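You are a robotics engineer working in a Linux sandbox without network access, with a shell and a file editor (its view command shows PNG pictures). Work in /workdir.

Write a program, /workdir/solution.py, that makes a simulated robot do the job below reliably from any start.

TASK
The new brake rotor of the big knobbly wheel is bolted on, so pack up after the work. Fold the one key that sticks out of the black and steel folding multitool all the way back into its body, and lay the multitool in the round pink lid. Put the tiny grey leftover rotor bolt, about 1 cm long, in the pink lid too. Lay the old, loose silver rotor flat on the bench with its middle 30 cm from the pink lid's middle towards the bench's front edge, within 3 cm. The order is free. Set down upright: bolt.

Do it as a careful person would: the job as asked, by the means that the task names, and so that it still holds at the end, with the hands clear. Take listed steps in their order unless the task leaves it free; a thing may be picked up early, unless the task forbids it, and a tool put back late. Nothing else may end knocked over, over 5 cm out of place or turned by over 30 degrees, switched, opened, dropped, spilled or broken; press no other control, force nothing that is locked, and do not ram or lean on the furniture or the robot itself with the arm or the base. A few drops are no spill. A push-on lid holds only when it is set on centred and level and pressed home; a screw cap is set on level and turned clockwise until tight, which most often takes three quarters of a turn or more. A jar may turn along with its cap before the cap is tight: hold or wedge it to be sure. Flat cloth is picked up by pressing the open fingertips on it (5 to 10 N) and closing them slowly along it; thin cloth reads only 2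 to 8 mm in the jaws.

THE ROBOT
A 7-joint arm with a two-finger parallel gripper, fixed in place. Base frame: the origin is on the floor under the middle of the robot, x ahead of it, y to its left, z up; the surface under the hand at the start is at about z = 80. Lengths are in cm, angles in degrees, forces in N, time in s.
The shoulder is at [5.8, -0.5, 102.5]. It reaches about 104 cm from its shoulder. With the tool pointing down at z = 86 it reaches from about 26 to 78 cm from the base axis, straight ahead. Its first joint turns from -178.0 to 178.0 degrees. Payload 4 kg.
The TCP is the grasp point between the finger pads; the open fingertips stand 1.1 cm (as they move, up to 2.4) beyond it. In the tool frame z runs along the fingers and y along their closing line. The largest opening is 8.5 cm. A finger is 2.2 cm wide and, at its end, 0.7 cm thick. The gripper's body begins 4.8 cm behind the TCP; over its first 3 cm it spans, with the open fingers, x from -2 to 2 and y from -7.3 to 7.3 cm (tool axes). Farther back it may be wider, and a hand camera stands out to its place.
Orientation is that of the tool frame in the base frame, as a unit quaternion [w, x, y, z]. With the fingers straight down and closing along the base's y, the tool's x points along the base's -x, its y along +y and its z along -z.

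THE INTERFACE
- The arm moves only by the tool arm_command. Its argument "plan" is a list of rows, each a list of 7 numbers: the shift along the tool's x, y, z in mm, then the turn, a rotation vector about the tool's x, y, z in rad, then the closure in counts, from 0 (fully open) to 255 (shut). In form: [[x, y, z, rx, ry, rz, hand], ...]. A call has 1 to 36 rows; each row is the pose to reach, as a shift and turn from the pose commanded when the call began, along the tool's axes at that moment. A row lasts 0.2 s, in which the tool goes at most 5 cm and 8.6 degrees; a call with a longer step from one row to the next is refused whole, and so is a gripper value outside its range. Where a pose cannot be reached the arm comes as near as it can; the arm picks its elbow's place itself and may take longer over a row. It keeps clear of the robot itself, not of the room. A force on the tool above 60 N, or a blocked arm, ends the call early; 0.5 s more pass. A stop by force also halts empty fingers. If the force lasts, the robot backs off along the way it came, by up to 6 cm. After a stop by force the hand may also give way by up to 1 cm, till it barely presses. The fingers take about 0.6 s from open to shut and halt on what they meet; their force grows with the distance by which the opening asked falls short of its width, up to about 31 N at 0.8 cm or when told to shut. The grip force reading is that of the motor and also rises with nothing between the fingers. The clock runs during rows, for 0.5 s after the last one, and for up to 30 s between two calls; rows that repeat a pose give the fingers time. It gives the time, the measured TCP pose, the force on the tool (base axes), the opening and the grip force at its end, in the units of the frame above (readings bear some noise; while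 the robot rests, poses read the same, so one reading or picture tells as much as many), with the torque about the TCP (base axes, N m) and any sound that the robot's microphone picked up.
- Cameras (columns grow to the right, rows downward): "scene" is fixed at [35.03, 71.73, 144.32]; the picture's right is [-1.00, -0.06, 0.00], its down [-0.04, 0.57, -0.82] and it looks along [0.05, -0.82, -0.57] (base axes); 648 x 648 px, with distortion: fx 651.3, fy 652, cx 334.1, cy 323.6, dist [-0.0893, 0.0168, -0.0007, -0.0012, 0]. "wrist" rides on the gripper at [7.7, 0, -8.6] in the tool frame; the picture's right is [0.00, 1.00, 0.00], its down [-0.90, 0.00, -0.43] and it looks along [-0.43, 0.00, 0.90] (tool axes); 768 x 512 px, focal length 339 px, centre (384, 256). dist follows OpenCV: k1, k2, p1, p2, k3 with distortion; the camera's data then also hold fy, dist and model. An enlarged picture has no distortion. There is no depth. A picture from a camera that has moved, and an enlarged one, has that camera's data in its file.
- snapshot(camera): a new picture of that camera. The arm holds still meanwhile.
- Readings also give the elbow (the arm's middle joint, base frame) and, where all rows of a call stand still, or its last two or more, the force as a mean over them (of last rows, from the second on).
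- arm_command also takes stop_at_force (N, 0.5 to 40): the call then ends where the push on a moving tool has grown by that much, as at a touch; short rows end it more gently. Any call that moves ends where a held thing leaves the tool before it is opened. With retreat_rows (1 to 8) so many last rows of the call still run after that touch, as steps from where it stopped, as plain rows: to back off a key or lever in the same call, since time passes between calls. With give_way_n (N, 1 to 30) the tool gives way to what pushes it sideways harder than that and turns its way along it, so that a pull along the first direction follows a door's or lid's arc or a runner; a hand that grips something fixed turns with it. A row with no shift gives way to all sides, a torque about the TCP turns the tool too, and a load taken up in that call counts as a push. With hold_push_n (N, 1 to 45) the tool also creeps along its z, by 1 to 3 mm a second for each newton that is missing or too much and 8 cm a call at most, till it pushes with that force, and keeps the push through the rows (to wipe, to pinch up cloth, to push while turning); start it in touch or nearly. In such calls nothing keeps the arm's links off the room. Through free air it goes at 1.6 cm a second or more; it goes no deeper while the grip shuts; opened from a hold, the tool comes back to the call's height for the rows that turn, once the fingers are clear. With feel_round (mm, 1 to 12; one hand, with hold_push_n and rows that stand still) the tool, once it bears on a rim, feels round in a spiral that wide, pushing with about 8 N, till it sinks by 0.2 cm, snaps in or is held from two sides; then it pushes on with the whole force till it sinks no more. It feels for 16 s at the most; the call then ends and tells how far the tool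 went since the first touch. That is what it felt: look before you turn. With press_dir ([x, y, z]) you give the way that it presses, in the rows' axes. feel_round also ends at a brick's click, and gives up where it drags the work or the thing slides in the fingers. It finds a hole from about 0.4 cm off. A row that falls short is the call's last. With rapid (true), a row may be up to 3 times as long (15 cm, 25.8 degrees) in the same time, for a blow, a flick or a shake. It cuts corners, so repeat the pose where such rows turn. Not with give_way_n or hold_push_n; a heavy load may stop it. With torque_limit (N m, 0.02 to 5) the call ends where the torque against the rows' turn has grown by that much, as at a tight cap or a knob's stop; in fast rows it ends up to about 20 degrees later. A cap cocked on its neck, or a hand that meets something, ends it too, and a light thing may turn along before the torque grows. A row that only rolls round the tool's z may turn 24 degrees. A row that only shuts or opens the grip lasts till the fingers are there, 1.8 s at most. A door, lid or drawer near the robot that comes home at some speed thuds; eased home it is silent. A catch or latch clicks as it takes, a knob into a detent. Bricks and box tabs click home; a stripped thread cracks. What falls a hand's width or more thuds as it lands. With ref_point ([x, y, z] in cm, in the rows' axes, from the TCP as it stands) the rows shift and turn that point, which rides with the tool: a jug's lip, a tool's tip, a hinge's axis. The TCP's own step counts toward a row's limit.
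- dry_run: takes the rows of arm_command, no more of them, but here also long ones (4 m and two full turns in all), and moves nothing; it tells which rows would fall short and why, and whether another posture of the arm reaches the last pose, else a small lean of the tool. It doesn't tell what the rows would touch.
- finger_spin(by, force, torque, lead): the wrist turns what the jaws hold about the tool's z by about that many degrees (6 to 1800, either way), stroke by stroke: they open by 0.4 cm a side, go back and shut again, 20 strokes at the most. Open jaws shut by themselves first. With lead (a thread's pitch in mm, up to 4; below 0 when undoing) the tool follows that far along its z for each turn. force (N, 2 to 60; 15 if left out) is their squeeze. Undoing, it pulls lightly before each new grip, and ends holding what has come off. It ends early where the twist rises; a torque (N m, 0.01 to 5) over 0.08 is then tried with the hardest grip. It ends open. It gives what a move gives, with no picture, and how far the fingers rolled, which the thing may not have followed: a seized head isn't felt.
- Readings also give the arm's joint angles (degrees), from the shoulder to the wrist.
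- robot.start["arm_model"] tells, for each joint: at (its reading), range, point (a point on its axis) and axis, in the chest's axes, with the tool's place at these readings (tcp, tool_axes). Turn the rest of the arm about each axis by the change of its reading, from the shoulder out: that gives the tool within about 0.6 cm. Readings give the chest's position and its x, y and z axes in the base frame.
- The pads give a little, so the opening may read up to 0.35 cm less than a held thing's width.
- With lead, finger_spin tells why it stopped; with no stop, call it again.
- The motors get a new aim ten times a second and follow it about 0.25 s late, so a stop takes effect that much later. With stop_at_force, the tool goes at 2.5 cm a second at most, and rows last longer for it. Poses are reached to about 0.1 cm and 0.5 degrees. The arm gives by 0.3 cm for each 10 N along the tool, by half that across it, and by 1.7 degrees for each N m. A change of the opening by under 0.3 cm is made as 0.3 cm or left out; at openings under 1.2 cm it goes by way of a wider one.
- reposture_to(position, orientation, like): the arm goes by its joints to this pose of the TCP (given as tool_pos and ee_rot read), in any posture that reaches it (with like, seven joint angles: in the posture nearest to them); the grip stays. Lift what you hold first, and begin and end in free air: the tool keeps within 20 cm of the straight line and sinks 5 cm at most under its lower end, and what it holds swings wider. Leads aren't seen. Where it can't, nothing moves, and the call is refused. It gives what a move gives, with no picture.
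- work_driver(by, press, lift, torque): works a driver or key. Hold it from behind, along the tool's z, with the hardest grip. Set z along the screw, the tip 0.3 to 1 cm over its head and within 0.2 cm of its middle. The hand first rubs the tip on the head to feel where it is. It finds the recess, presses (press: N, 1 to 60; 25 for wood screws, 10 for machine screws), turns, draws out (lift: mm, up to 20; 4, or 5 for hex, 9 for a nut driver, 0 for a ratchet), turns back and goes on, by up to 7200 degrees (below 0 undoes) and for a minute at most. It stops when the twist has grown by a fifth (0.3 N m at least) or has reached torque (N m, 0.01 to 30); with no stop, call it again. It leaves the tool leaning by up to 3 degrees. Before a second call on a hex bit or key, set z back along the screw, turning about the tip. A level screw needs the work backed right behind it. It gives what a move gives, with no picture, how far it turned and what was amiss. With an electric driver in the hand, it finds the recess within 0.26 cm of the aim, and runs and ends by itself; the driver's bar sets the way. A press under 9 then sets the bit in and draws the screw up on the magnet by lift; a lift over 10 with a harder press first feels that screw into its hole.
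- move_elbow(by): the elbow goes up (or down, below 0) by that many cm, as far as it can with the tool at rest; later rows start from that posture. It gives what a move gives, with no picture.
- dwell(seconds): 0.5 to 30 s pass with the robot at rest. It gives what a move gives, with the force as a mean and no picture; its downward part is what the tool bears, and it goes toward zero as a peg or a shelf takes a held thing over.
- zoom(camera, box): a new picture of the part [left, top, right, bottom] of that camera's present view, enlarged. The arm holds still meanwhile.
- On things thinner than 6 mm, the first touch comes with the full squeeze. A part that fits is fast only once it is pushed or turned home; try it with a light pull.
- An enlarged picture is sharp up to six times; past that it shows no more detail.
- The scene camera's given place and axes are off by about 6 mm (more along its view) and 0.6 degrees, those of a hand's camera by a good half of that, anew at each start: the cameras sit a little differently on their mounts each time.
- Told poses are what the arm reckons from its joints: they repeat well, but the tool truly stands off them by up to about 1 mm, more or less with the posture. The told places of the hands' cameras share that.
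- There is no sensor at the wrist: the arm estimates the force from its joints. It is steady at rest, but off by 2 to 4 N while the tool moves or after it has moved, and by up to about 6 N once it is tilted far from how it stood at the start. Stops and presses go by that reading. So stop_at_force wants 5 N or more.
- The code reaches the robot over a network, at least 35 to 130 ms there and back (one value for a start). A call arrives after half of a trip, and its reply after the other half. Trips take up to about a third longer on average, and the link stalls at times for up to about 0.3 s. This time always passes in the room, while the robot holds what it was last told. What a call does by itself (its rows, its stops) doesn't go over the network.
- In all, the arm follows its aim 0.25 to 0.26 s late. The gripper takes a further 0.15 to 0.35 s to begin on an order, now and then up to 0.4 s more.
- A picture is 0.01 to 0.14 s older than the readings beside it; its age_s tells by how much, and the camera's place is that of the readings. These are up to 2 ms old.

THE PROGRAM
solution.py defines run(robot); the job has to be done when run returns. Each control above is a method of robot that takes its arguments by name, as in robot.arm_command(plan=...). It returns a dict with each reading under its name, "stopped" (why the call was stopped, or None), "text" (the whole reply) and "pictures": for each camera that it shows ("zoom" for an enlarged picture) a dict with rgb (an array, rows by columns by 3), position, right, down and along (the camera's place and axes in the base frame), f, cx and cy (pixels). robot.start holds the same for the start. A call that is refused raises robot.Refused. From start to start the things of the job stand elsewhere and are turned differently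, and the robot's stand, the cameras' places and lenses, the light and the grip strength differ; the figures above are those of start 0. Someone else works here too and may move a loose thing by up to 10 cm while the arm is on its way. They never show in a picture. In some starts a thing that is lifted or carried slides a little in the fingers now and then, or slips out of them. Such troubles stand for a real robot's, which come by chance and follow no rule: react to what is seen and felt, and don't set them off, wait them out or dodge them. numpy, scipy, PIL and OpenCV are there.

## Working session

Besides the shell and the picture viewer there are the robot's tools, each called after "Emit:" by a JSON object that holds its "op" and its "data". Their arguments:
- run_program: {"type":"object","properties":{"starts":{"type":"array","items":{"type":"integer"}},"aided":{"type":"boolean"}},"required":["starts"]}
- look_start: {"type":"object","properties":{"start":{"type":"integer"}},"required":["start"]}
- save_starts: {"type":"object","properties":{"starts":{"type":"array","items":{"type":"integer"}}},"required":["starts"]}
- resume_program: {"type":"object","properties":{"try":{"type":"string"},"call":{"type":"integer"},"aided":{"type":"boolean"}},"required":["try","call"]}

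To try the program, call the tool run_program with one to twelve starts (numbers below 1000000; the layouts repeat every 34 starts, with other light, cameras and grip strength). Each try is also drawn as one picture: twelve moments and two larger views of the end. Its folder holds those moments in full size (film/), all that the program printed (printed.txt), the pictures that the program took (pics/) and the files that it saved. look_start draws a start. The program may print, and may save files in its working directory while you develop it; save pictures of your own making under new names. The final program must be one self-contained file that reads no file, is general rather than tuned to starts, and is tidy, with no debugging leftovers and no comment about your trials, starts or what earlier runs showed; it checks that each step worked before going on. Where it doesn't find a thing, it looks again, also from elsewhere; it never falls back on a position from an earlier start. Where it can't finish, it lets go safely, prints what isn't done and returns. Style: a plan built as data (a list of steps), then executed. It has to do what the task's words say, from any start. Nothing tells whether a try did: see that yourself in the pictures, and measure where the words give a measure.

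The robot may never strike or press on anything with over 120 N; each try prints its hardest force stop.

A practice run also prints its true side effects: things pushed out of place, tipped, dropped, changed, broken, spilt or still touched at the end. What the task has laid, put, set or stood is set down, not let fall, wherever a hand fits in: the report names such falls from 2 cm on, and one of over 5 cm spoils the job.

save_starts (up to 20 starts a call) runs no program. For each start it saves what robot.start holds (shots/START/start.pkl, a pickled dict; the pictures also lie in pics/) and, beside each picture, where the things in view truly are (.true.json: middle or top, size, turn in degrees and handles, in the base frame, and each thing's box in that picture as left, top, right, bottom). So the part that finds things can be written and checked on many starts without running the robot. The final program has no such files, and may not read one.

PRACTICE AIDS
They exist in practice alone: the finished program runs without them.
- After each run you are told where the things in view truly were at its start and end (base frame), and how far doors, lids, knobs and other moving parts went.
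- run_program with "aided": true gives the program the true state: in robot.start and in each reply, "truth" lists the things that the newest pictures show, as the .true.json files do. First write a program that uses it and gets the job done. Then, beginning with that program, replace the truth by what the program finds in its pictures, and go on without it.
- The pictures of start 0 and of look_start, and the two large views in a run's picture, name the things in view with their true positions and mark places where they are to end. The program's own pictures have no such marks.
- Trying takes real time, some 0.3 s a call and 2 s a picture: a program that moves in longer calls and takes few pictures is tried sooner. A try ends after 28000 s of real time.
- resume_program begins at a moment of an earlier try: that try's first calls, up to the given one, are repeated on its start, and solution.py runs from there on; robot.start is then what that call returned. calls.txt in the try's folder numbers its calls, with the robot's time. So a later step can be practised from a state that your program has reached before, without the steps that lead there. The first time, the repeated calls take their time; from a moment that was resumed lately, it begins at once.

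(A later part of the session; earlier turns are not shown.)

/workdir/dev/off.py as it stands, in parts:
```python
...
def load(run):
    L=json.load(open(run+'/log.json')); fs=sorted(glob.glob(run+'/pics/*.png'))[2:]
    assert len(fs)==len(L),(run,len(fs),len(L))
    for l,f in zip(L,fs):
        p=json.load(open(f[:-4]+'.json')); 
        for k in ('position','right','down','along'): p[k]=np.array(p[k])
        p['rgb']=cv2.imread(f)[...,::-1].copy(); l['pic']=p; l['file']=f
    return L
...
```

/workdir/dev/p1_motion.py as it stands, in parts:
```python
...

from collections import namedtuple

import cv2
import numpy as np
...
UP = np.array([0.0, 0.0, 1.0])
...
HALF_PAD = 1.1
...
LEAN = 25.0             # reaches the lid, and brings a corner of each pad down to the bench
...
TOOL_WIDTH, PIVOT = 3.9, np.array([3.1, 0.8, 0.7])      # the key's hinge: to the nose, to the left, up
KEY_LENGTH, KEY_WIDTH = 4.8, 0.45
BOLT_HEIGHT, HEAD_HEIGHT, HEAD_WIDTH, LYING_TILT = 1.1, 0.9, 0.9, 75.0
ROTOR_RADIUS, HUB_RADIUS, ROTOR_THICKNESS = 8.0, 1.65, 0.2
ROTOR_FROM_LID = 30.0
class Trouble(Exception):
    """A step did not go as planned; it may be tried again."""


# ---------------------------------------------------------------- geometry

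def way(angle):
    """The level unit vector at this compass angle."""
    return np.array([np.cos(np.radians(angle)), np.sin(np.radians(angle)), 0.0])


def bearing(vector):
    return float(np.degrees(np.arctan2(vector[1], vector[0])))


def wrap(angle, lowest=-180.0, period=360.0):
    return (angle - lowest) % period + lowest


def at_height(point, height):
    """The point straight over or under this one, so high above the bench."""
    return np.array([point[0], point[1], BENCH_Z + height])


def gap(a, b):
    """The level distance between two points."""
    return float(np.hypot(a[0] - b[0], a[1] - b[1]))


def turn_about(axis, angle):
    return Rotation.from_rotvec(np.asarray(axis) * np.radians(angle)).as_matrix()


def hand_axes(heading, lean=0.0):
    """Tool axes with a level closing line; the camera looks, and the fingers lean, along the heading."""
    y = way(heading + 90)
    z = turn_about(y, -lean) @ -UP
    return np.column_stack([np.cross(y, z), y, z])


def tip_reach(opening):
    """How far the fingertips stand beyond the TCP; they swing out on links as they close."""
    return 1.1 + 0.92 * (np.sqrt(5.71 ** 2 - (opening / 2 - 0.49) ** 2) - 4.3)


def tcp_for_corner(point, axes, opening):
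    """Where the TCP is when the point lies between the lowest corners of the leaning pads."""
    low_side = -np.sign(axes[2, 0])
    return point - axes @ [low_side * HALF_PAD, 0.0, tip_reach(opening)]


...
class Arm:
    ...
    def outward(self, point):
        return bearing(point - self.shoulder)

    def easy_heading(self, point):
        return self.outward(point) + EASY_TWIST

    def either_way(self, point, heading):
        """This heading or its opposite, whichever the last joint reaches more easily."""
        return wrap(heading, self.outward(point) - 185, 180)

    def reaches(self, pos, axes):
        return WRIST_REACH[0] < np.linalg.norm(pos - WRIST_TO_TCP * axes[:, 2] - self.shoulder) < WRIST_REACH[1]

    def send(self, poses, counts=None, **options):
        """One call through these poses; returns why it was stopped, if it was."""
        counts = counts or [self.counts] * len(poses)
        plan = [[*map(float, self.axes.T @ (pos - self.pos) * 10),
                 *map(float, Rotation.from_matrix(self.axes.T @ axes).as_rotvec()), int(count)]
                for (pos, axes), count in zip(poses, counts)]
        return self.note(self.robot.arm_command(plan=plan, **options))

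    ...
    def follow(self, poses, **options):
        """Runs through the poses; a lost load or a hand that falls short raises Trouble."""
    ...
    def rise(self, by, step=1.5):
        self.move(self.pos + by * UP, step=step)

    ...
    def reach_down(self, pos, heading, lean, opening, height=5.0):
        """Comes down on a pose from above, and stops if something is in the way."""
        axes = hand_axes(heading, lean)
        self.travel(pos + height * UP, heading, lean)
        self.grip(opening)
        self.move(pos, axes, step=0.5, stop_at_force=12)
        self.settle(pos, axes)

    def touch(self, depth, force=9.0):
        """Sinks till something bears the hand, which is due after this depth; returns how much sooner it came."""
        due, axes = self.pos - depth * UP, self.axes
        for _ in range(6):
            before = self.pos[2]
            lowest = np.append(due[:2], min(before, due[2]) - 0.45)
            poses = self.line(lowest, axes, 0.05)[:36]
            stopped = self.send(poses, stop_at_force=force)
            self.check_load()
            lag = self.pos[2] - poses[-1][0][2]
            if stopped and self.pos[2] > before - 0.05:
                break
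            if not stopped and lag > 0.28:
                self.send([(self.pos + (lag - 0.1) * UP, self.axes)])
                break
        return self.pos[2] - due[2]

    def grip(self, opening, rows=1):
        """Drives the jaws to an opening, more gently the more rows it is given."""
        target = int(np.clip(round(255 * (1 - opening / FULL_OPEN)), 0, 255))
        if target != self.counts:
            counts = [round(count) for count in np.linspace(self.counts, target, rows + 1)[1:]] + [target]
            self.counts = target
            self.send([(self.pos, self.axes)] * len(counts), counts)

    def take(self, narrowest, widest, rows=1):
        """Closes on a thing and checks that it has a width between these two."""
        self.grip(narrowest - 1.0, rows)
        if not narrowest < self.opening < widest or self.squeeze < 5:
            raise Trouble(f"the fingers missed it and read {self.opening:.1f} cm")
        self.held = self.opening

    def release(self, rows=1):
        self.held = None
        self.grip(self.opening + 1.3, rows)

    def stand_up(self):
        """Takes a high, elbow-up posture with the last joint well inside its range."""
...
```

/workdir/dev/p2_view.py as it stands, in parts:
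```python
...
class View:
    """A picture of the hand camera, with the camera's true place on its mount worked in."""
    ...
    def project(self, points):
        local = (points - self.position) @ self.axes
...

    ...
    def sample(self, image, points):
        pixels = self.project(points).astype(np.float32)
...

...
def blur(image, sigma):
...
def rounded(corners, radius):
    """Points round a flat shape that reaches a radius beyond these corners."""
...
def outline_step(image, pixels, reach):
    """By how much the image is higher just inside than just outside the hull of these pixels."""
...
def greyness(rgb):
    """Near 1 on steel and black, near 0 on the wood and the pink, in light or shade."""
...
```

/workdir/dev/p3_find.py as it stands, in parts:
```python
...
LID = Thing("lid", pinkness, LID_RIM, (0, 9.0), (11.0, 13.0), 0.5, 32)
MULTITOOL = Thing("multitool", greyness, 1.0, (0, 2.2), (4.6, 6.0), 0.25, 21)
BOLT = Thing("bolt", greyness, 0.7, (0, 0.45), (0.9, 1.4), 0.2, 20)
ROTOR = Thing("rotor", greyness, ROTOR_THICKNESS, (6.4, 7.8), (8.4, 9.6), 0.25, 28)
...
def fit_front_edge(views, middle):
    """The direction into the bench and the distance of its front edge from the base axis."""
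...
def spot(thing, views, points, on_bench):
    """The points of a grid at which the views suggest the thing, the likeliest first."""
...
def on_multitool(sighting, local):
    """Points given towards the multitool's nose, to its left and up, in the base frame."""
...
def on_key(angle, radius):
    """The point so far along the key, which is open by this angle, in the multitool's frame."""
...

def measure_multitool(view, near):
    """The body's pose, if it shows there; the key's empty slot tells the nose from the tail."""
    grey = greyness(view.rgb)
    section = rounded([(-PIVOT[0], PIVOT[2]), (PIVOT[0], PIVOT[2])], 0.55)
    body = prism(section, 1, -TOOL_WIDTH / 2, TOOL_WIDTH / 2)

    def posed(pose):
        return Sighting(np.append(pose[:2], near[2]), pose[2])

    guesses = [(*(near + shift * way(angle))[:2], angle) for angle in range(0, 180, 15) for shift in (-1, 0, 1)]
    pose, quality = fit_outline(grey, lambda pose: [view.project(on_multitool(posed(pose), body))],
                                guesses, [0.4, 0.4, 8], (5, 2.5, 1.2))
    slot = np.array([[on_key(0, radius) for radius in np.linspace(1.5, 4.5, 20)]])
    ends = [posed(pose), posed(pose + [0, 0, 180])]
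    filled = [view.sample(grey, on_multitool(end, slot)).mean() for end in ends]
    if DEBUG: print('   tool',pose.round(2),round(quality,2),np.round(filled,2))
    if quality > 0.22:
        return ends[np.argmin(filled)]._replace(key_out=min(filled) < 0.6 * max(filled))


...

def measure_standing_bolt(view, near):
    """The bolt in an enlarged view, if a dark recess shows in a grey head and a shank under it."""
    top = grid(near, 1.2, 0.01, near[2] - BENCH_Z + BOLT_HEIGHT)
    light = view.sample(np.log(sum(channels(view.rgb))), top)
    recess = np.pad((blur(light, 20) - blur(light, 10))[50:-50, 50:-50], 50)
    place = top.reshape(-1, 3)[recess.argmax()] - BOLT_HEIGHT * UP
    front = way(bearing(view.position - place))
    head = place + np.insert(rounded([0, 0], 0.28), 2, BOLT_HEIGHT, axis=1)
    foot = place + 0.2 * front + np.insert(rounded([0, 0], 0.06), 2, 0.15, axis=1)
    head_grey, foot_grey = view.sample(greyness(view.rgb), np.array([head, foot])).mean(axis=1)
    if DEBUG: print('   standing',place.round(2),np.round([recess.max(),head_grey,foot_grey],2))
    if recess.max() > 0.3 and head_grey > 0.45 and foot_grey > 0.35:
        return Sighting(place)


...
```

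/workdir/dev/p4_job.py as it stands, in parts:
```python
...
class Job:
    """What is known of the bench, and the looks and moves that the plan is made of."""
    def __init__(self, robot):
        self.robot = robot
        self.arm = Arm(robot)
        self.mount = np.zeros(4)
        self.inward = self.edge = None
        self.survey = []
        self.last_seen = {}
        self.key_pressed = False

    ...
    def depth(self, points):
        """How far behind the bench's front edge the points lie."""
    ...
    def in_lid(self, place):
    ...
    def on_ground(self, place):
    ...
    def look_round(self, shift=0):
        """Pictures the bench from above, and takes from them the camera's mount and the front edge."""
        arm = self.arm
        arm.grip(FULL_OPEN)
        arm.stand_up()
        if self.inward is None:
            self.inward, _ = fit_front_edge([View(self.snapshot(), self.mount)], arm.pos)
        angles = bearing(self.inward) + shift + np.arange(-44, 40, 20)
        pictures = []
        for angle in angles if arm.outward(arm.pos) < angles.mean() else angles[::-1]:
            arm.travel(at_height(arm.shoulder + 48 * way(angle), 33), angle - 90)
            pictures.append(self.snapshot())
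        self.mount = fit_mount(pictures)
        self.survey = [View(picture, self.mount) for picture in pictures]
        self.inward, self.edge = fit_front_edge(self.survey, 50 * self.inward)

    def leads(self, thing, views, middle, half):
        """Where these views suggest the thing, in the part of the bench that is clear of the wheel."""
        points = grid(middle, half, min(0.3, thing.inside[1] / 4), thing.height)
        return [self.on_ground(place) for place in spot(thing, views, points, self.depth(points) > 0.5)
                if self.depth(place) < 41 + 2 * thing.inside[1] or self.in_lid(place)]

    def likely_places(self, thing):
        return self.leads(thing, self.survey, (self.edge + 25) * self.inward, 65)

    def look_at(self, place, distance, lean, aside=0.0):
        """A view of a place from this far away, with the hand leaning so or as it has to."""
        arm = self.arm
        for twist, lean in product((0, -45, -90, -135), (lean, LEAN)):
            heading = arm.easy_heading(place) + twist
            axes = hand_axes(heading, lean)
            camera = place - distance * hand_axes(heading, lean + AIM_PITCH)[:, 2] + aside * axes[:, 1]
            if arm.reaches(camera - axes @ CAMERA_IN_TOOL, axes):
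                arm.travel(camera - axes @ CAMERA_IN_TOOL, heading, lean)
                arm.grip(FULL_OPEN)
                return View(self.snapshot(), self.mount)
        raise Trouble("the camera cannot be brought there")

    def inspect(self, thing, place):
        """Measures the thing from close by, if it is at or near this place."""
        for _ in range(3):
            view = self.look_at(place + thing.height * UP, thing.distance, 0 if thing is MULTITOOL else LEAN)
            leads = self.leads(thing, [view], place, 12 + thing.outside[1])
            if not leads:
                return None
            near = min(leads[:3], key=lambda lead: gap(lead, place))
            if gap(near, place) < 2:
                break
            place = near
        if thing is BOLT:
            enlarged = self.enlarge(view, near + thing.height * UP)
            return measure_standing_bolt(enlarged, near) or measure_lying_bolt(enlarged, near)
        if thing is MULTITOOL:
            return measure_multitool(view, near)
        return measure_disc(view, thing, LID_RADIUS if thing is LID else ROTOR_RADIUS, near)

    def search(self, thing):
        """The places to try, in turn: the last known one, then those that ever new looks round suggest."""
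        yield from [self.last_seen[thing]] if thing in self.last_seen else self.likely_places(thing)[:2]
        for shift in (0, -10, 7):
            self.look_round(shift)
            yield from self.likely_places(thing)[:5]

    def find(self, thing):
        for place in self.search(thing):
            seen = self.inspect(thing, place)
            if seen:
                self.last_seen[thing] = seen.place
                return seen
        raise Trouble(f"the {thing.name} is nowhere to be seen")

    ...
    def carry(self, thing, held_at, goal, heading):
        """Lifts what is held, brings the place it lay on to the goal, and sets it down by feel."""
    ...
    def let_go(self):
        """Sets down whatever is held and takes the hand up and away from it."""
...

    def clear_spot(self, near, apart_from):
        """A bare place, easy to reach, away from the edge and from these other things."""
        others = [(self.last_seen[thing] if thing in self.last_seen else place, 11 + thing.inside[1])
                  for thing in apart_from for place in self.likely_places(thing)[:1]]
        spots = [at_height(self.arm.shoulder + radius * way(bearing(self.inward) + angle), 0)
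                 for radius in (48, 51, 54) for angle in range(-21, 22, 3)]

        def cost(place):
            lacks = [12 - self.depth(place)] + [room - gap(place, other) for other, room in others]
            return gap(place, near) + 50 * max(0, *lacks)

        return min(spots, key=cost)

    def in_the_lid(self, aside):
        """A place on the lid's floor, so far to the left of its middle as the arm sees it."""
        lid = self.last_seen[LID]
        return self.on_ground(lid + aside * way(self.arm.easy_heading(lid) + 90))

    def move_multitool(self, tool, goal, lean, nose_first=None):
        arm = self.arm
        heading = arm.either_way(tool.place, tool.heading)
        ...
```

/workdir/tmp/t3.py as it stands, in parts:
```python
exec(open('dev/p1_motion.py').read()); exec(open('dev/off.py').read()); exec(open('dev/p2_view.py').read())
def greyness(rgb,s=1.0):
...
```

```bash
cd /workdir; python3 - <<'E'
s=open('dev/p4_job.py').read()
s=s[:s.index("    def clear_spot")]
s=s.replace("        self.survey = []\n","        self.likely = {}\n")
s=s.replace('''        self.survey = [View(picture, self.mount) for picture in pictures]
        self.inward, self.edge = fit_front_edge(self.survey, 50 * self.inward)
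''','''        views = [View(picture, self.mount) for picture in pictures]
        self.inward, self.edge = fit_front_edge(views, 50 * self.inward)
        for thing in (LID, MULTITOOL, BOLT, ROTOR):
            self.likely[thing] = self.leads(thing, views, (self.edge + 25) * self.inward, 65)
''').replace('"""Pictures the bench from above, and takes from them the camera\'s mount and the front edge."""','"""Pictures the bench from above, for the camera\'s mount, the front edge and where things may be."""')
a=s.index("    def likely_places"); b=s.index("    def look_at")
s=s[:a]+s[b:]
s=s.replace("self.likely_places(thing)[:2]","self.likely.get(thing, [])[:2]").replace("self.likely_places(thing)[:5]","self.likely[thing][:5]")
s=s.replace('raise Trouble(f"the {thing.name} is nowhere','raise Lost(f"the {thing.name} is nowhere')
s=s.replace("return measure_multitool(view, near)","return measure_multitool(view, near, self.arm.easy_heading(near) + 180)")
s+='''    def clear_spot(self, near, apart_from):
        """A place near this one that is easy to reach, and well away from the edge and these things."""
        others = [(place, 11 + thing.inside[1]) for thing in apart_from
                  for place in ([self.last_seen[thing]] if thing in self.last_seen else self.likely[thing][:1])]
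        spots = [at_height(self.arm.shoulder + radius * way(bearing(self.inward) + angle), 0)
                 for radius in (48, 51, 54) for angle in range(-21, 22, 3)]

        def cost(place):
            lacks = [14 - self.depth(place)] + [room - gap(place, other) for other, room in others]
            return gap(place, near) + 50 * max(0, *lacks)

        return min(spots, key=cost)

    def in_the_lid(self, aside):
        """A place on the lid's floor, so far to the left of its middle as the arm sees it."""
        lid = self.last_seen[LID]
        return self.on_ground(lid + aside * way(self.arm.easy_heading(lid) + 90))

    # ---- the multitool

    def take_multitool(self, tool, lean):
        heading = self.arm.either_way(tool.place, tool.heading)
        corner = tool.place - HALF_PAD * np.cos(np.radians(lean)) * way(heading) + 0.2 * UP
        self.arm.reach_down(tcp_for_corner(corner, hand_axes(heading, lean), TOOL_WIDTH), heading, lean, 5.6)
        self.arm.take(3.5, 4.4, rows=3)

    def key_is_folded(self, tool):
        return self.key_pressed and not tool.key_out

    def fold_key(self, tool):
        """Does what is due next: lay the multitool handy, swing its key over, or press the key home."""
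        self.key_pressed = False
        place = self.clear_spot(tool.place, (LID, BOLT, ROTOR))
        nose = self.arm.easy_heading(place) + 180
        angle = None
        if gap(place, tool.place) < 3 and abs(wrap(tool.heading - nose)) < 15:
            tool, angle = measure_key(self.look_at(tool.place + UP, 20, 0, aside=11), tool)
        if angle is None or abs(wrap(tool.heading - nose)) > 15:
            self.take_multitool(tool, 0)
            self.carry(MULTITOOL, tool.place, place, self.arm.heading + nose - tool.heading)
        elif angle > 68:
            self.swing_key(tool, angle)
        else:
            self.press_key(tool, angle)

    def swing_key(self, tool, angle):
        """Pinches the key and turns it about its hinge, while the bench bears the body."""
        arm = self.arm
        axes = hand_axes(tool.heading + 180, LEAN)
        hinge = on_multitool(tool, PIVOT)
        pos = on_multitool(tool, on_key(angle, KEY_LENGTH - 0.9)) - (tip_reach(KEY_WIDTH) - 1.0) * axes[:, 2]
        arm.reach_down(pos, tool.heading + 180, LEAN, 2.0)
        arm.take(0.15, 0.8)
        turns = [turn_about(axes[:, 1], share * min(2 * LEAN, angle - 50)) for share in np.linspace(0.1, 1, 10)]
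        arm.follow([(hinge + 0.2 * UP + turn @ (pos - hinge), turn @ axes) for turn in turns])
        arm.release()
        arm.rise(5)

    def press_key(self, tool, angle):
        """Follows the key's tip down with shut fingers, and feels whether it ends level with the others."""
        arm = self.arm
        axes = hand_axes(tool.heading + 180)

        def on_tip(opened):
            inset = np.array([0.7, -0.25, 0.0]) * max(0, 1 - opened / 56)
            return on_multitool(tool, on_key(opened, KEY_LENGTH) + inset) + (tip_reach(0) + KEY_WIDTH / 2) * UP

        arc = [on_tip(opened) for opened in np.linspace(max(angle, 56), 8, 16)]
        arm.reach_down(arc[0] + 0.5 * UP, tool.heading + 180, 0, 0, height=2.5)
        arm.follow([(pos, axes) for pos in arc], stop_at_force=20)
        self.key_pressed = abs(arm.touch(arm.pos[2] - on_tip(0)[2])) < 0.25
        arm.rise(6)

    def lies_in_lid(self, tool):
        return gap(tool.place, self.last_seen[LID]) < 4

    def lay_multitool_in_lid(self, tool):
        goal = self.in_the_lid(2.0)
        self.take_multitool(tool, LEAN)
        self.carry(MULTITOOL, tool.place, goal, self.arm.easy_heading(goal))

    # ---- the bolt

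    def stands_in_lid(self, bolt):
        return not bolt.lying and gap(bolt.place, self.last_seen[LID]) < 5.5

    def stand_bolt_in_lid(self, bolt):
        arm = self.arm
        if bolt.lying:
            raise Lost("the bolt lies on its side")
        heading = arm.handy_heading(bolt.place)
        axes = hand_axes(heading, LEAN)
        corner = bolt.place + 0.95 * UP + axes @ [0.85, 0.0, 0.45]
        arm.reach_down(tcp_for_corner(corner, axes, HEAD_WIDTH), heading, LEAN, 2.4)
        arm.take(0.7, 1.1, rows=8)
        goal = self.in_the_lid(-4.2)
        self.carry(BOLT, bolt.place, goal, arm.easy_heading(goal))

    # ---- the rotor

    def rotor_goal(self):
        return at_height(self.last_seen[LID] - ROTOR_FROM_LID * self.inward, 0)

    def lies_before_lid(self, rotor):
        return gap(rotor.place, self.rotor_goal()) < 1.5

    def lay_rotor(self, rotor):
        """Pinches the rotor between hub and rim with the pads' lowest corners, and carries it over."""
        arm = self.arm
        heading = arm.handy_heading(rotor.place)
        axes = hand_axes(heading, LEAN)
        side = -axes[:, 1] if axes[:, 1] @ self.inward > 0 else axes[:, 1]
        width = ROTOR_RADIUS - HUB_RADIUS
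        corner = rotor.place + (HUB_RADIUS + width / 2) * side
        arm.reach_down(tcp_for_corner(corner + 0.6 * UP, axes, width + 1.1), heading, LEAN, width + 1.1)
        arm.touch(0.6)
        arm.rise(0.23)
        arm.grip(width + 0.3)
        arm.take(width - 0.6, width + 0.4)
        self.carry(ROTOR, rotor.place, self.rotor_goal(), arm.easy_heading(self.rotor_goal()))


# ---------------------------------------------------------------- the plan

# A step looks at its things, the last of which it is about, and acts until its goal is seen to hold.
Step = namedtuple("Step", "goal things holds act tries")
PLAN = [
    Step("the key is folded into the multitool", [MULTITOOL], Job.key_is_folded, Job.fold_key, 10),
    Step("the multitool lies in the lid", [LID, MULTITOOL], Job.lies_in_lid, Job.lay_multitool_in_lid, 4),
    Step("the bolt stands in the lid", [LID, BOLT], Job.stands_in_lid, Job.stand_bolt_in_lid, 6),
    Step("the rotor lies 30 cm in front of the lid", [LID, ROTOR], Job.lies_before_lid, Job.lay_rotor, 5),
]


def carry_out(job, step):
    """Works on a step; returns whether its goal holds in the end."""
    for tries_left in range(step.tries, -1, -1):
        try:
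            seen = [job.find(thing) for thing in step.things][-1]
            if step.holds(job, seen):
                return True
            if tries_left:
                step.act(job, seen)
        except (Trouble, job.robot.Refused) as trouble:
            print(f"Working on '{step.goal}': {trouble}.")
            job.let_go()
            if isinstance(trouble, Lost):
                break
    return False


def run(robot):
    job = Job(robot)
    for step in PLAN:
        carry_out(job, step)
    # Once more from the top: later work, or someone else, may have undone a step.
    undone = [step.goal for step in PLAN if not carry_out(job, step)]
    job.arm.stand_up()
    print("Not done: " + "; ".join(undone) + "." if undone else "All done.")
'''
open('dev/p4_job.py','w').write(s)

s=open('dev/p1_motion.py').read()
s=s.replace("from collections import namedtuple\n","from collections import namedtuple\nfrom itertools import product\n")
s=s.replace('''    """A step did not go as planned; it may be tried again."""
''','''    """A step did not go as planned; it may be tried again."""


class Lost(Trouble):
    """A thing cannot be found, so there is no use in trying again."""
''')
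s=s.replace("    low_side = -np.sign(axes[2, 0])\n","    low_side = -1 if axes[2, 0] > 0.01 else 1\n")
s=s.replace("self.outward(point) - 185, 180)","self.outward(point) - 172, 180)")
s=s.replace('''    def send(self''','''    def handy_heading(self, point):
        """The heading nearest to the easy one at which the leaning hand reaches a point."""
        headings = self.easy_heading(point) - np.arange(0, 180, 45)
        return next((heading for heading in headings if self.reaches(point, hand_axes(heading, LEAN))), headings[0])

    def send(self''')
s=s.replace("self.pos + (lag - 0.1) * UP","self.pos + lag * UP")
open('dev/p1_motion.py','w').write(s)

s=open('dev/p3_find.py').read()
s=s.replace('''def measure_multitool(view, near):
    """The body's pose, if it shows there; the key's empty slot tells the nose from the tail."""''','''def turned_round(tool):
    return tool._replace(heading=tool.heading + 180)


def measure_multitool(view, near, nose):
    """The body's pose, if it shows there; its nose is as expected unless an empty slot tells otherwise."""''')
a=s.index("    ends = [posed(pose)"); b=s.index("def measure_standing")
s=s[:a]+'''    tool = posed([*pose[:2], wrap(pose[2], nose - 90, 180)])
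    own, opposite = (view.sample(grey, on_multitool(end, slot)).mean() for end in (tool, turned_round(tool)))
    if DEBUG: print('   tool',pose.round(2),round(quality,2),np.round([own,opposite],2))
    if quality < 0.22:
        return None
    if opposite < 0.6 * own:
        return turned_round(tool)._replace(key_out=True)
    return tool._replace(key_out=own < 0.6 * opposite)


def measure_key(view, tool):
    """The multitool and how far its key is open, from the side; 0 if no key stands clear of the body."""
    grey = blur(greyness(view.rgb), 1.0)
    ball = rounded([0, 0], view.f * KEY_WIDTH / 2 / np.linalg.norm(tool.place - view.position))

    def quality(trial):
        ends = np.array([on_key(trial[1], radius) for radius in (2.0, KEY_LENGTH)])
        return outline_step(grey, (view.project(on_multitool(trial[0], ends))[:, None] + ball).reshape(-1, 2), 2.5)

    best = max(product((tool, turned_round(tool)), range(30, 181)), key=quality)
    if DEBUG: print('   key',best[1],round(quality(best),2),best[0] is tool)
    return best if quality(best) > 0.3 else (tool, 0)


'''+s[b:]
open('dev/p3_find.py','w').write(s)
E
cat > dev/dbg.py <<'E'

# ---- dev wrapper
import json as _json, time as _time, traceback as _tb
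_NAMES={'lid':'pink lid','multitool':'folding multitool','bolt':'spare bolt','rotor':'slotted brake rotor'}
_LOG=open('dbg.txt','w'); _print=print
def print(*a):
    _print(*a,file=_LOG); _LOG.flush()
    if not str(a[0]).startswith(' '): _print(*a)
DEBUG=True
class Spy:
    def __init__(s,robot):
        s._r=robot; s.start=robot.start; s.Refused=robot.Refused; s.log=[]; s.tag=''; s.T={}; s.t=0; s.n=0; s._upd(robot.start)
    def _upd(s,r):
        for t in r.get('truth') or []: s.T[t['name']]=t
        s.t=r.get('time',s.t)
    def __getattr__(s,n):
        f=getattr(s._r,n)
        def g(**k):
            r=f(**k); s._upd(r); s.n+=1
            if n in('snapshot','zoom'):
                s.log.append(dict(kind=n,tag=s.tag,args=k,t=s.t,n=s.n,mount=list(map(float,_JOB[0].mount)),truth={n:t for n,t in s.T.items() if n in ('star key',*_NAMES.values())}))
                _json.dump(s.log,open('log.json','w'))
            elif 'tool_pos' in r:
                s.last=r
                print('      #%d t%.0f %s rows%d %s p%s F%s op%.2f gf%.0f %s'%(s.n,s.t,n[:3],len(k.get('plan',[])),k.get('stop_at_force',''),r['tool_pos'],r['wrist_force'],r['opening'],r['grasp_force'],(r['stopped'] or '')[:70]))
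            return r
        return g
_JOB=[]
def _wrap(cls,name,after=None):
    f=getattr(cls,name)
    def g(self,*a,**k):
        R=self.robot; old=R.tag
        if cls is Job: R.tag=name+(':'+a[0].name if a and isinstance(a[0],Thing) else '')
        if name not in('inspect','touch','take'): print('  >',name,'#%d'%R.n)
        try: r=f(self,*a,**k)
        finally: R.tag=old
        if after: after(self,a,r)
        return r
    setattr(cls,name,g); return g
def _insp(job,a,r):
    T=job.robot.T.get(_NAMES[a[0].name]); s=''
    if T and r:
        c=np.array(T.get('centre',T.get('top'))); e=r.place-c; s='err %s lat %.2f tilt %s'%(e[:2].round(2),e@job.arm.axes[:,1],T.get('tilt'))
        if a[0] is MULTITOOL: s+=' dyaw %.1f key %s'%(wrap(r.heading-T['yaw']),job.robot.T['star key']['now'])
    print('  inspect #%d'%job.robot.n,a[0].name,r and (r.place.round(2).tolist(),round(float(r.heading)),bool(r.key_out),r.lying),s)
_wrap(Job,'inspect',_insp)
_wrap(Job,'look_round',lambda j,a,r:print('  mount',j.mount.round(2),'inward %.1f edge %.1f'%(bearing(j.inward),j.edge)))
for _n in('swing_key','press_key','take_multitool','carry','let_go'): _wrap(Job,_n)
_wrap(Arm,'touch',lambda s,a,r:print('  touch %.2f'%r))
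_wrap(Arm,'take',lambda s,a,r:print('  took %.2f gf %.0f'%(s.opening,s.squeeze)))
_init=Job.__init__
def _i(self,robot): _JOB.append(self); _init(self,robot)
Job.__init__=_i
_run=run
def run(robot):
    robot=Spy(robot)
    try: _run(robot)
    except Exception: print(_tb.format_exc())
    print('time %.0f calls %d'%(robot.t,robot.n))
E
cat > dev/build.sh <<'E'
#!/bin/bash
# build.sh dev [extra] | final
cd /workdir
if [ "$1" = final ]; then cat dev/p1_motion.py dev/p2_view.py dev/p3_find.py dev/p4_job.py | grep -v "if DEBUG" > solution.py
else cat dev/p1_motion.py dev/p2_view.py dev/p3_find.py dev/p4_job.py dev/dbg.py $2 > solution.py; fi
python3 -m py_compile solution.py && wc -l solution.py
E
chmod +x dev/build.sh; dev/build.sh dev
```

```text
881 solution.py
```

Emit:
{"op": "run_program", "data": {"starts": [11], "aided": true}}

```text
start 11: the program ran to its end; ended at 163 s after 131 calls; force stops 0; side effects: none; picture: runs/013_start11/film.png
truly, at the start (base frame, cm): star key middle [39.5, 33.5, 81.4], turned to 152.0 degrees (shut 0.0, open 180.0); folding multitool middle [35.9, 30.9, 80.7], turned 25.0 degrees; pink lid top [73.8, 34.5, 80.2], turned -45.0 degrees; spare bolt middle [53.0, 10.3, 80.5], turned -71.0 degrees; slotted brake rotor middle [32.6, 59.2, 80.1], turned -39.0 degrees; front bench boards top [28.3, 35.4, 80.0], turned -45.0 degrees; three millimetre key middle [38.2, 30.5, 80.7], turned to -0.0 degrees (shut 0.0, open 180.0); four millimetre key middle [34.8, 29.5, 80.7], turned to -0.0 degrees (shut 0.0, open 180.0); cross-head key middle [37.6, 31.4, 80.7], turned to -0.0 degrees (shut 0.0, open 180.0); five millimetre key middle [34.6, 30.6, 80.7], turned to -0.0 degrees (shut 0.0, open 180.0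)
truly, at the end (base frame, cm): star key middle [39.7, 32.5, 81.4], turned to 152.0 degrees (shut 0.0, open 180.0); folding multitool middle [35.8, 30.4, 80.7], turned 18.0 degrees; pink lid top [73.8, 34.5, 80.2], turned -45.0 degrees; spare bolt middle [74.7, 30.5, 80.7], turned -59.0 degrees; slotted brake rotor middle [52.9, 13.0, 80.1], turned -84.0 degrees; front bench boards top [28.3, 35.4, 80.0], turned -45.0 degrees; three millimetre key middle [38.0, 29.7, 80.7], turned to -0.0 degrees (shut 0.0, open 180.0); cross-head key middle [37.5, 30.6, 80.7], turned to -0.0 degrees (shut 0.0, open 180.0); four millimetre key middle [34.5, 29.1, 80.7], turned to -0.0 degrees (shut 0.0, open 180.0); five millimetre key middle [34.5, 30.2, 80.7], turned to -0.0 degrees (shut 0.0, open 180.0)
truly, parts that move: star key turns from 0 (shut) to 180 (open) degrees: 152 at the start, 152 to 152 on the way, 152 at the end; three millimetre key turns from 0 (shut) to 180 (open) degrees: -0 at the start, -0 to -0 on the way, -0 at the end; four millimetre key turns from 0 (shut) to 180 (open) degrees: -0 at the start, -0 to -0 on the way, -0 at the end; cross-head key turns from 0 (shut) to 180 (open) degrees: -0 at the start, -0 to -0 on the way, -0 at the end; five millimetre key turns from 0 (shut) to 180 (open) degrees: -0 at the start, -0 to -0 on the way, -0 at the end; thinnest hex key turns from 0 (shut) to 180 (open) degrees: -0 at the start, -0 to -0 on the way, -0 at the end; pliers handle turns from 0 (shut) to 32 (open) degrees: 0 at the start, 0 to 0 on the way, 0 at the end; inner race turns from 0 (shut) to 360 (open) degrees: 0 at the start, 0 to 0 on the way, 0 at the end
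the camera cannot be brought there.
Working on 'the key is folded into the multitool': the camera cannot be brought there.
Working on 'the key is folded into the multitool': the camera cannot be brought there.
Working on 'the key is folded into the multitool': the camera cannot be brought there.
Working on 'the key is folded into the multitool': the camera cannot be brought there.
Working on 'the key is folded into the multitool': the camera cannot be brought there.
Working on 'the key is folded into the multitool': the camera cannot be brought there.
Working on 'the key is folded into the multitool': the camera cannot be brought there.
Working on 'the multitool lies in the lid': the camera cannot be brought there.
Working on 'the multitool lies in the lid': the camera cannot be brought there.
Working on 'the multitool lies in the lid': the camera cannot be brought there.
Working on 'the multitool lies in the lid': the camera cannot be brought there.
Working on 'the multitool lies in the lid': the camera cannot be brought there.
Working on 'the key is folded into the multitool': the camera cannot be brought there.
Working on 'the key is folded into the multitool': the camera cannot be brought there.
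Working on 'the key is folded into the multitool': the camera cannot be brought there.
Working on 'the key is folded into the multitool': the camera cannot be brought there.
Working on 'the key is folded into the multitool': the camera cannot be brought there.
Working on 'the key is folded into the multitool': the camera cannot be brought there.
Working on 'the key is folded into the multitool': the camera cannot be brought there.
Working on 'the key is folded into the multitool': the camera cannot be brought there.
Working on 'the key is folded into the multitool': the camera cannot be brought there.
Working on 'the key is folded into the multitool': the camera cannot be brought there.
Working on 'the key is folded into the multitool': the camera cannot be brought there.
Working on 'the multitool lies in the lid': the camera cannot be brought there.
Working on 'the multitool lies in the lid': the camera cannot be brought there.
Working on 'the multitool lies in the lid': the camera cannot be brought there.
Working on 'the multitool lies in the lid': the camera cannot be brought there.
Working on 'the multitool lies in the lid': the camera cannot be brought there.
Not done: the key is folded into the multitool; the multitool lies in the lid.
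time 163 calls 131
```

```bash
cd /workdir; grep -v "^Working" runs/013_start11/dbg.txt | grep -v "let_go" | awk '!/^      #/ || NR<40' | cut -c1-170 | head -75
```

```text
  > look_round #0
      #1 t1 arm rows3  p[45.96, 1.97, 111.03] F[0.7, 0.1, -1.9] op8.51 gf0 
      #2 t8 rep rows0  p[48.37, 2.09, 110.97] F[0.0, 0.4, 1.0] op8.51 gf0 
      #4 t9 arm rows2  p[54.45, 1.27, 113.04] F[-0.1, 0.1, 0.3] op8.51 gf0 
      #6 t10 arm rows5  p[51.11, 17.86, 113.01] F[0.0, -0.2, -0.8] op8.51 gf0 
      #8 t12 arm rows5  p[42.46, 31.89, 112.99] F[1.8, -0.5, -0.6] op8.51 gf0 
      #10 t14 arm rows5  p[29.48, 42.52, 113.05] F[0.0, 0.5, -0.1] op8.51 gf0 
      #12 t15 arm rows5  p[13.74, 47.75, 113.1] F[0.2, -0.7, -0.6] op8.51 gf0 
   spot lid [([74.2, 33.8], 0.99), ([82.0, 13.4], 0.51)]
   spot multitool [([89.2, -12.4], 0.79), ([35.8, 31.1], 0.78), ([19.9, 92.0], 0.36)]
   spot bolt [([53.0, 10.3], 0.71), ([33.8, 27.8], 0.49), ([42.1, 34.6], 0.39)]
   spot rotor [([32.5, 59.3], 0.73), ([39.1, 26.9], 0.25), ([95.2, 27.8], 0.07)]
  mount [ 0.13  0.41  0.2  -0.17] inward 45.1 edge 28.2
      #14 t20 arm rows1  p[13.79, 47.74, 113.11] F[0.3, -0.9, -0.2] op8.51 gf0 
      #15 t20 arm rows1  p[13.79, 47.74, 113.11] F[0.3, -0.9, -0.2] op8.51 gf0 
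      #16 t21 arm rows1  p[13.79, 47.74, 113.11] F[0.3, -0.9, -0.1] op8.51 gf0 
      #17 t22 arm rows1  p[13.79, 47.74, 113.11] F[0.3, -1.0, -0.2] op8.51 gf0 
      #18 t23 arm rows1  p[13.79, 47.74, 113.11] F[0.4, -1.0, -0.2] op8.51 gf0 
      #19 t23 arm rows1  p[13.79, 47.74, 113.11] F[0.3, -1.0, -0.2] op8.51 gf0 
      #20 t24 arm rows1  p[13.79, 47.74, 113.11] F[0.3, -0.9, -0.2] op8.51 gf0 
      #21 t25 arm rows1  p[13.79, 47.74, 113.11] F[0.3, -1.0, -0.1] op8.51 gf0 
      #22 t26 arm rows1  p[13.79, 47.74, 113.11] F[0.3, -1.0, -0.2] op8.51 gf0 
      #23 t26 arm rows1  p[13.79, 47.74, 113.11] F[0.3, -0.9, -0.2] op8.51 gf0 
      #24 t27 arm rows1  p[13.79, 47.74, 113.11] F[0.3, -1.0, -0.1] op8.51 gf0 
      #25 t31 arm rows17  p[66.22, 32.35, 102.45] F[0.1, 0.3, 1.2] op8.51 gf0 
   spot lid [([74.5, 33.8], 0.99), ([82.6, 9.2], 0.93)]
   disc lid [73.88 34.33] 0.7
  inspect #26 lid ([73.88, 34.33, 80.0], 0, False, False) err [ 0.08 -0.17] lat -0.18 tilt None
      #27 t32 arm rows1  p[66.21, 32.31, 102.48] F[-0.3, 0.2, 1.2] op8.51 gf0 
      #28 t33 arm rows1  p[65.85, 32.58, 102.61] F[0.3, -1.5, 0.8] op8.51 gf0 
   spot lid [([74.2, 33.7], 0.99), ([82.6, 9.4], 0.94)]
   disc lid [73.82 34.38] 0.71
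  inspect #29 lid ([73.82, 34.38, 80.0], 0, False, False) err [ 0.02 -0.12] lat -0.12 tilt None
      #30 t34 arm rows1  p[65.86, 32.6, 102.58] F[0.4, -1.7, 0.5] op8.51 gf0 
      #31 t34 arm rows1  p[65.77, 32.79, 102.59] F[-0.3, -2.0, 0.3] op8.51 gf0 
   spot lid [([74.4, 33.8], 0.99), ([82.5, 9.5], 0.94)]
   disc lid [73.84 34.37] 0.7
  inspect #32 lid ([73.84, 34.37, 80.0], 0, False, False) err [ 0.04 -0.13] lat -0.13 tilt None
      #33 t35 arm rows1  p[65.78, 32.79, 102.58] F[-0.2, -2.0, 0.3] op8.51 gf0 
   spot lid [([74.1, 33.8], 0.99), ([82.5, 9.5], 0.94)]
   disc lid [73.83 34.39] 0.71
  inspect #35 lid ([73.83, 34.39, 80.0], 0, False, False) err [ 0.03 -0.11] lat -0.12 tilt None
   spot lid [([74.4, 33.8], 0.99), ([82.5, 9.5], 0.94)]
   disc lid [73.83 34.38] 0.72
  inspect #38 lid ([73.83, 34.38, 80.0], 0, False, False) err [ 0.03 -0.12] lat -0.12 tilt None
   spot lid [([74.1, 33.8], 0.99), ([82.5, 9.5], 0.94)]
   disc lid [73.82 34.41] 0.72
  inspect #41 lid ([73.82, 34.41, 80.0], 0, False, False) err [ 0.02 -0.09] lat -0.10 tilt None
   spot bolt [([53.0, 10.1], 0.66), ([46.6, 14.1], 0.22), ([49.4, 15.9], 0.18)]
   standing [52.84 10.17 80.  ] [0.64 0.74 0.68]
  inspect #44 bolt ([52.84, 10.17, 80.0], 0, False, False) err [-0.16 -0.13] lat -0.14 tilt 0
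  took 0.90 gf 18
  > carry #52
  touch 0.03
   spot lid [([74.1, 33.8], 0.99), ([82.5, 9.5], 0.94)]
   disc lid [73.79 34.39] 0.72
  inspect #63 lid ([73.79, 34.39, 80.0], 0, False, False) err [-0.01 -0.11] lat -0.10 tilt None
   spot bolt [([74.8, 30.4], 0.73), ([80.0, 23.0], 0.36), ([79.7, 43.2], 0.33)]
   standing [74.6  30.36 80.2 ] [0.59 0.74 0.72]
  inspect #66 bolt ([74.6, 30.36, 80.2], 0, False, False) err [-0.1  -0.14] lat -0.12 tilt 0
   spot lid [([74.4, 33.8], 0.99), ([82.5, 9.5], 0.94)]
   disc lid [73.8  34.35] 0.7
  inspect #68 lid ([73.8, 34.35, 80.0], 0, False, False) err [ 0.   -0.15] lat -0.15 tilt None
   spot rotor [([32.5, 59.0], 0.67)]
   disc rotor [32.57 59.05] 0.56
  inspect #70 rotor ([32.57, 59.05, 80.0], 0, False, False) err [-0.03 -0.15] lat -0.07 tilt 0
  touch 0.03
  took 6.27 gf 29
  > carry #81
  touch -0.01
   spot lid [([74.1, 33.8], 0.99), ([82.5, 9.5], 0.94)]
   disc lid [73.79 34.38] 0.71
  inspect #92 lid ([73.79, 34.38, 80.0], 0, False, False) err [-0.01 -0.12] lat -0.11 tilt None
   spot rotor [([52.9, 12.8], 0.7)]
   disc rotor [52.9  12.93] 0.58
```

```bash
cd /workdir; python3 - <<'E'
s=open('dev/p4_job.py').read()
s=s.replace('''        return [self.on_ground(place) for place in spot(thing, views, points, self.depth(points) > 0.5)
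                if self.depth(place) < 41 + 2 * thing.inside[1] or self.in_lid(place)]''','''        return [self.on_ground(place) for place in spot(thing, views, points, self.depth(points) > 0.5)
                if self.in_lid(place) or (self.depth(place) < 41 + 1.5 * thing.inside[1]
                                          and gap(place, self.arm.shoulder) < 73 + 1.5 * thing.inside[1])]''')
s=s.replace('''        raise Trouble("the camera cannot be brought there")
''','''        return None
''').replace('''"""A view of a place from this far away, with the hand leaning so or as it has to."""''','''"""A view of a place from this far away, with the hand leaning so or as it has to; None if out of reach."""''')
s=s.replace("            leads = self.leads(thing, [view], place, 12 + thing.outside[1])\n","            leads = view and self.leads(thing, [view], place, 12 + thing.outside[1])\n")
open('dev/p4_job.py','w').write(s)
E
dev/build.sh dev
cat > dev/show.sh <<'E'
#!/bin/bash
# short log of runs
for d in "$@"; do echo "== $d"; grep -v "^      #" $d/dbg.txt | grep -v "spot\|disc\|inspect.* lid " | cut -c1-150; done
E
chmod +x dev/show.sh
```

```text
882 solution.py
```

Emit:
{"op": "run_program", "data": {"starts": [11], "aided": true}}

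```text
start 11: the program ran to its end; ended at 509 s after 318 calls; force stops 0; side effects: none; picture: runs/014_start11/film.png
truly, at the start (base frame, cm): star key middle [39.5, 33.5, 81.4], turned to 152.0 degrees (shut 0.0, open 180.0); folding multitool middle [35.9, 30.9, 80.7], turned 25.0 degrees; pink lid top [73.8, 34.5, 80.2], turned -45.0 degrees; spare bolt middle [53.0, 10.3, 80.5], turned -71.0 degrees; slotted brake rotor middle [32.6, 59.2, 80.1], turned -39.0 degrees; front bench boards top [28.3, 35.4, 80.0], turned -45.0 degrees; three millimetre key middle [38.2, 30.5, 80.7], turned to -0.0 degrees (shut 0.0, open 180.0); four millimetre key middle [34.8, 29.5, 80.7], turned to -0.0 degrees (shut 0.0, open 180.0); cross-head key middle [37.6, 31.4, 80.7], turned to -0.0 degrees (shut 0.0, open 180.0); five millimetre key middle [34.6, 30.6, 80.7], turned to -0.0 degrees (shut 0.0, open 180.0)
truly, at the end (base frame, cm): star key middle [76.6, 38.1, 82.3], turned to 104.4 degrees (shut 0.0, open 180.0); folding multitool middle [73.4, 36.5, 80.9], turned 13.0 degrees; pink lid top [73.8, 34.5, 80.2], turned -45.0 degrees; spare bolt middle [74.9, 30.4, 80.7], turned -58.0 degrees; slotted brake rotor middle [52.8, 13.2, 80.1], turned -90.0 degrees; front bench boards top [28.3, 35.4, 80.0], turned -45.0 degrees
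truly, parts that move: star key turns from 0 (shut) to 180 (open) degrees: 152 at the start, 104.4 to 152.2 on the way, 104.4 at the end; three millimetre key turns from 0 (shut) to 180 (open) degrees: -0 at the start, -0 to -0 on the way, -0 at the end; four millimetre key turns from 0 (shut) to 180 (open) degrees: -0 at the start, -0 to -0 on the way, -0 at the end; cross-head key turns from 0 (shut) to 180 (open) degrees: -0 at the start, -0 to -0 on the way, -0 at the end; five millimetre key turns from 0 (shut) to 180 (open) degrees: -0 at the start, -0 to -0 on the way, -0 at the end; thinnest hex key turns from 0 (shut) to 180 (open) degrees: -0 at the start, -0 to -0 on the way, -0 at the end; pliers handle turns from 0 (shut) to 32 (open) degrees: 0 at the start, 0 to 0 on the way, 0 at the end; inner race turns from 0 (shut) to 360 (open) degrees: 0 at the start, 0 to 0 on the way, 0 at the end
Working on 'the rotor lies 30 cm in front of the lid': the fingers missed it and read 4.8 cm.
Working on 'the key is folded into the multitool': the hand fell short by 2.3 cm (out of reach).
Working on 'the key is folded into the multitool': the hand fell short by 2.3 cm (out of reach).
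Working on 'the key is folded into the multitool': the hand fell short by 2.1 cm (out of reach).
Working on 'the key is folded into the multitool': the hand fell short by 2.3 cm (out of reach).
Working on 'the key is folded into the multitool': the hand fell short by 2.2 cm (out of reach).
Working on 'the key is folded into the multitool': the hand fell short by 2.2 cm (out of reach).
Working on 'the key is folded into the multitool': the hand fell short by 2.2 cm (out of reach).
Working on 'the key is folded into the multitool': the hand fell short by 2.2 cm (out of reach).
Working on 'the key is folded into the multitool': the hand fell short by 2.3 cm (out of reach).
Working on 'the key is folded into the multitool': the hand fell short by 2.4 cm (out of reach).
Not done: the key is folded into the multitool.
time 508 calls 318
```

```bash
cd /workdir; dev/show.sh runs/014_start11 | head -48; grep -n "rotor" runs/014_start11/dbg.txt | head -8;  awk '/inspect.*rotor/{c++} c==1' runs/014_start11/dbg.txt | head -24 | cut -c1-150
```

```text
== runs/014_start11
  > look_round #0
  mount [ 0.13  0.41  0.2  -0.17] inward 45.1 edge 28.2
   tool [35.8  30.77 25.43] 0.39 [0.84 0.07]
  inspect #15 multitool ([35.8, 30.77, 80.0], 385, True, False) err [-0.1  -0.13] lat -0.07 tilt 0 dyaw 0.4 key 152.0
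  > take_multitool #15
  took 3.87 gf 28
  > carry #23
  touch 0.03
   tool [39.97 34.14 30.67] 0.39 [0.12 0.83]
  inspect #35 multitool ([39.97, 34.14, 80.0], 211, True, False) err [-0.03 -0.16] lat -0.12 tilt 0 dyaw 0.7 key 152.0
   key 154 0.41 True
  > swing_key #37
  took 0.45 gf 25
   tool [40.01 34.06 30.81] 0.39 [0.11 0.82]
  inspect #47 multitool ([40.01, 34.06, 80.0], 211, True, False) err [ 0.01 -0.14] lat -0.12 tilt 0 dyaw -0.2 key 104.4
   key 73 0.28 False
  > press_key #49
  touch 0.08
   tool [40.06 34.03 30.83] 0.39 [0.11 0.82]
  inspect #63 multitool ([40.06, 34.03, 80.0], 211, True, False) err [-0.04 -0.17] lat -0.13 tilt 0 dyaw -0.2 key 104.4
   key 105 0.28 True
  > press_key #65
  touch 0.05
   tool [40.05 33.93 30.64] 0.39 [0.11 0.82]
  inspect #80 multitool ([40.05, 33.93, 80.0], 211, True, False) err [-0.05 -0.07] lat -0.04 tilt 0 dyaw -0.4 key 104.4
   key 73 0.29 False
  > press_key #82
  touch 0.08
   tool [40.1  33.8  30.53] 0.39 [0.11 0.84]
  inspect #93 multitool ([40.1, 33.8, 80.0], 211, True, False) err [ 0.  -0.1] lat -0.09 tilt 0 dyaw -0.5 key 104.4
   key 72 0.28 False
  > press_key #95
  touch 0.09
   tool [40.13 33.77 30.46] 0.39 [0.12 0.84]
  inspect #109 multitool ([40.13, 33.77, 80.0], 210, True, False) err [-0.07 -0.13] lat -0.07 tilt 0 dyaw -0.5 key 104.4
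   key 105 0.28 True
  > press_key #111
  touch 0.14
   tool [40.14 33.72 30.34] 0.39 [0.11 0.83]
  inspect #123 multitool ([40.14, 33.72, 80.0], 210, True, False) err [-0.06 -0.08] lat -0.04 tilt 0 dyaw 0.3 key 104.4
   key 105 0.29 True
  > press_key #125
  touch 0.09
   tool [40.13 33.64 30.38] 0.39 [0.11 0.82]
  inspect #139 multitool ([40.13, 33.64, 80.0], 210, True, False) err [-0.07 -0.16] lat -0.10 tilt 0 dyaw 0.4 key 104.4
   key 105 0.28 True
  > press_key #141
12:   spot rotor [([32.5, 59.3], 0.73), ([38.8, 26.6], 0.25), ([95.2, 27.8], 0.07)]
291:   spot rotor [([32.5, 59.0], 0.67)]
292:   disc rotor [32.57 59.06] 0.56
293:  inspect #222 rotor ([32.57, 59.06, 80.0], 0, False, False) err [-0.03 -0.14] lat -0.07 tilt 0
304:Working on 'the rotor lies 30 cm in front of the lid': the fingers missed it and read 4.8 cm.
314:   spot rotor [([32.0, 59.7], 0.68)]
315:   disc rotor [32.16 59.61] 0.57
316:  inspect #238 rotor ([32.16, 59.61, 80.0], 0, False, False) err [-0.04 -0.19] lat -0.09 tilt 0
  inspect #222 rotor ([32.57, 59.06, 80.0], 0, False, False) err [-0.03 -0.14] lat -0.07 tilt 0
      #223 t372 arm rows4  p[28.91, 62.56, 87.47] F[-0.9, -1.5, 0.5] op8.51 gf0 
      #224 t373 arm rows2  p[28.96, 62.53, 87.5] F[0.1, -0.5, 1.4] op7.42 gf0 
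      #225 t376 arm rows11 12 p[29.0, 62.33, 82.32] F[-1.0, -1.2, 1.3] op7.42 gf0 
      #226 t377 arm rows1  p[29.09, 62.36, 82.42] F[0.0, -1.3, 0.0] op7.42 gf0 
      #227 t381 arm rows21 9.0 p[29.1, 62.41, 81.82] F[-0.4, -2.8, 7.0] op7.49 gf1 
      #228 t382 arm rows1  p[29.1, 62.42, 81.84] F[0.4, -0.3, 2.7] op7.42 gf0 
  touch 0.02
      #229 t383 arm rows1  p[29.11, 62.38, 82.04] F[-0.5, -0.4, 0.6] op7.42 gf0 
      #230 t384 arm rows2  p[29.1, 62.39, 82.07] F[-0.1, -0.5, 0.2] op6.66 gf0 
      #231 t386 arm rows2  p[29.17, 62.47, 82.59] F[0.0, -0.7, 1.0] op4.77 gf0 stopped in row 2: the held thing left the tool; the commanded pose is 
Working on 'the rotor lies 30 cm in front of the lid': the fingers missed it and read 4.8 cm.
  > let_go #231
      #232 t388 arm rows5  p[29.14, 62.46, 82.56] F[-0.3, -0.3, -0.4] op6.05 gf0 
      #233 t390 arm rows10  p[29.14, 62.51, 92.04] F[-0.8, -2.1, 0.8] op6.05 gf0 
      #234 t394 arm rows13  p[65.74, 32.72, 102.61] F[-0.7, -0.2, 1.2] op6.05 gf0 
      #235 t395 arm rows2  p[65.76, 32.72, 102.55] F[-0.1, -0.7, 0.3] op8.51 gf0 
   spot lid [([82.5, 9.5], 0.94), ([73.8, 33.5], 0.89)]
   disc lid [73.83 34.38] 0.71
  inspect #236 lid ([73.83, 34.38, 80.0], 0, False, False) err [ 0.03 -0.12] lat -0.12 tilt None
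      #237 t398 arm rows12  p[28.93, 54.5, 98.42] F[1.8, 1.5, -0.3] op8.51 gf0 
   spot rotor [([32.0, 59.7], 0.68)]
   disc rotor [32.16 59.61] 0.57
```

```bash
cd /workdir; cat > tmp/t5.py <<'E'
import sys
for f in('p1_motion','off','p2_view','p3_find'): exec(open(f'dev/{f}.py').read())
DEBUG=True
L=load('runs/014_start11'); out=[]
for l in [l for l in L if l['n'] in(37,49)]:
    v=View(l['pic'],np.array(l['mount'])); T=l['truth']['folding multitool']; tool=Sighting(at_height(T['centre'],0),T['yaw'])
    g=np.dstack([(greyness(v.rgb)*255).astype(np.uint8)]*3); im=v.rgb[...,::-1].copy()
    for r in (0,2,4.8): cv2.circle(g,tuple(map(int,v.project(on_multitool(tool,on_key(l['truth']['star key']['now'],r))))),2,(0,0,255),-1)
    out.append(np.hstack([im,g])[:340])
cv2.imwrite('tmp/m.png',np.vstack(out))
E
python3 tmp/t5.py
```

```text
(no output)
```

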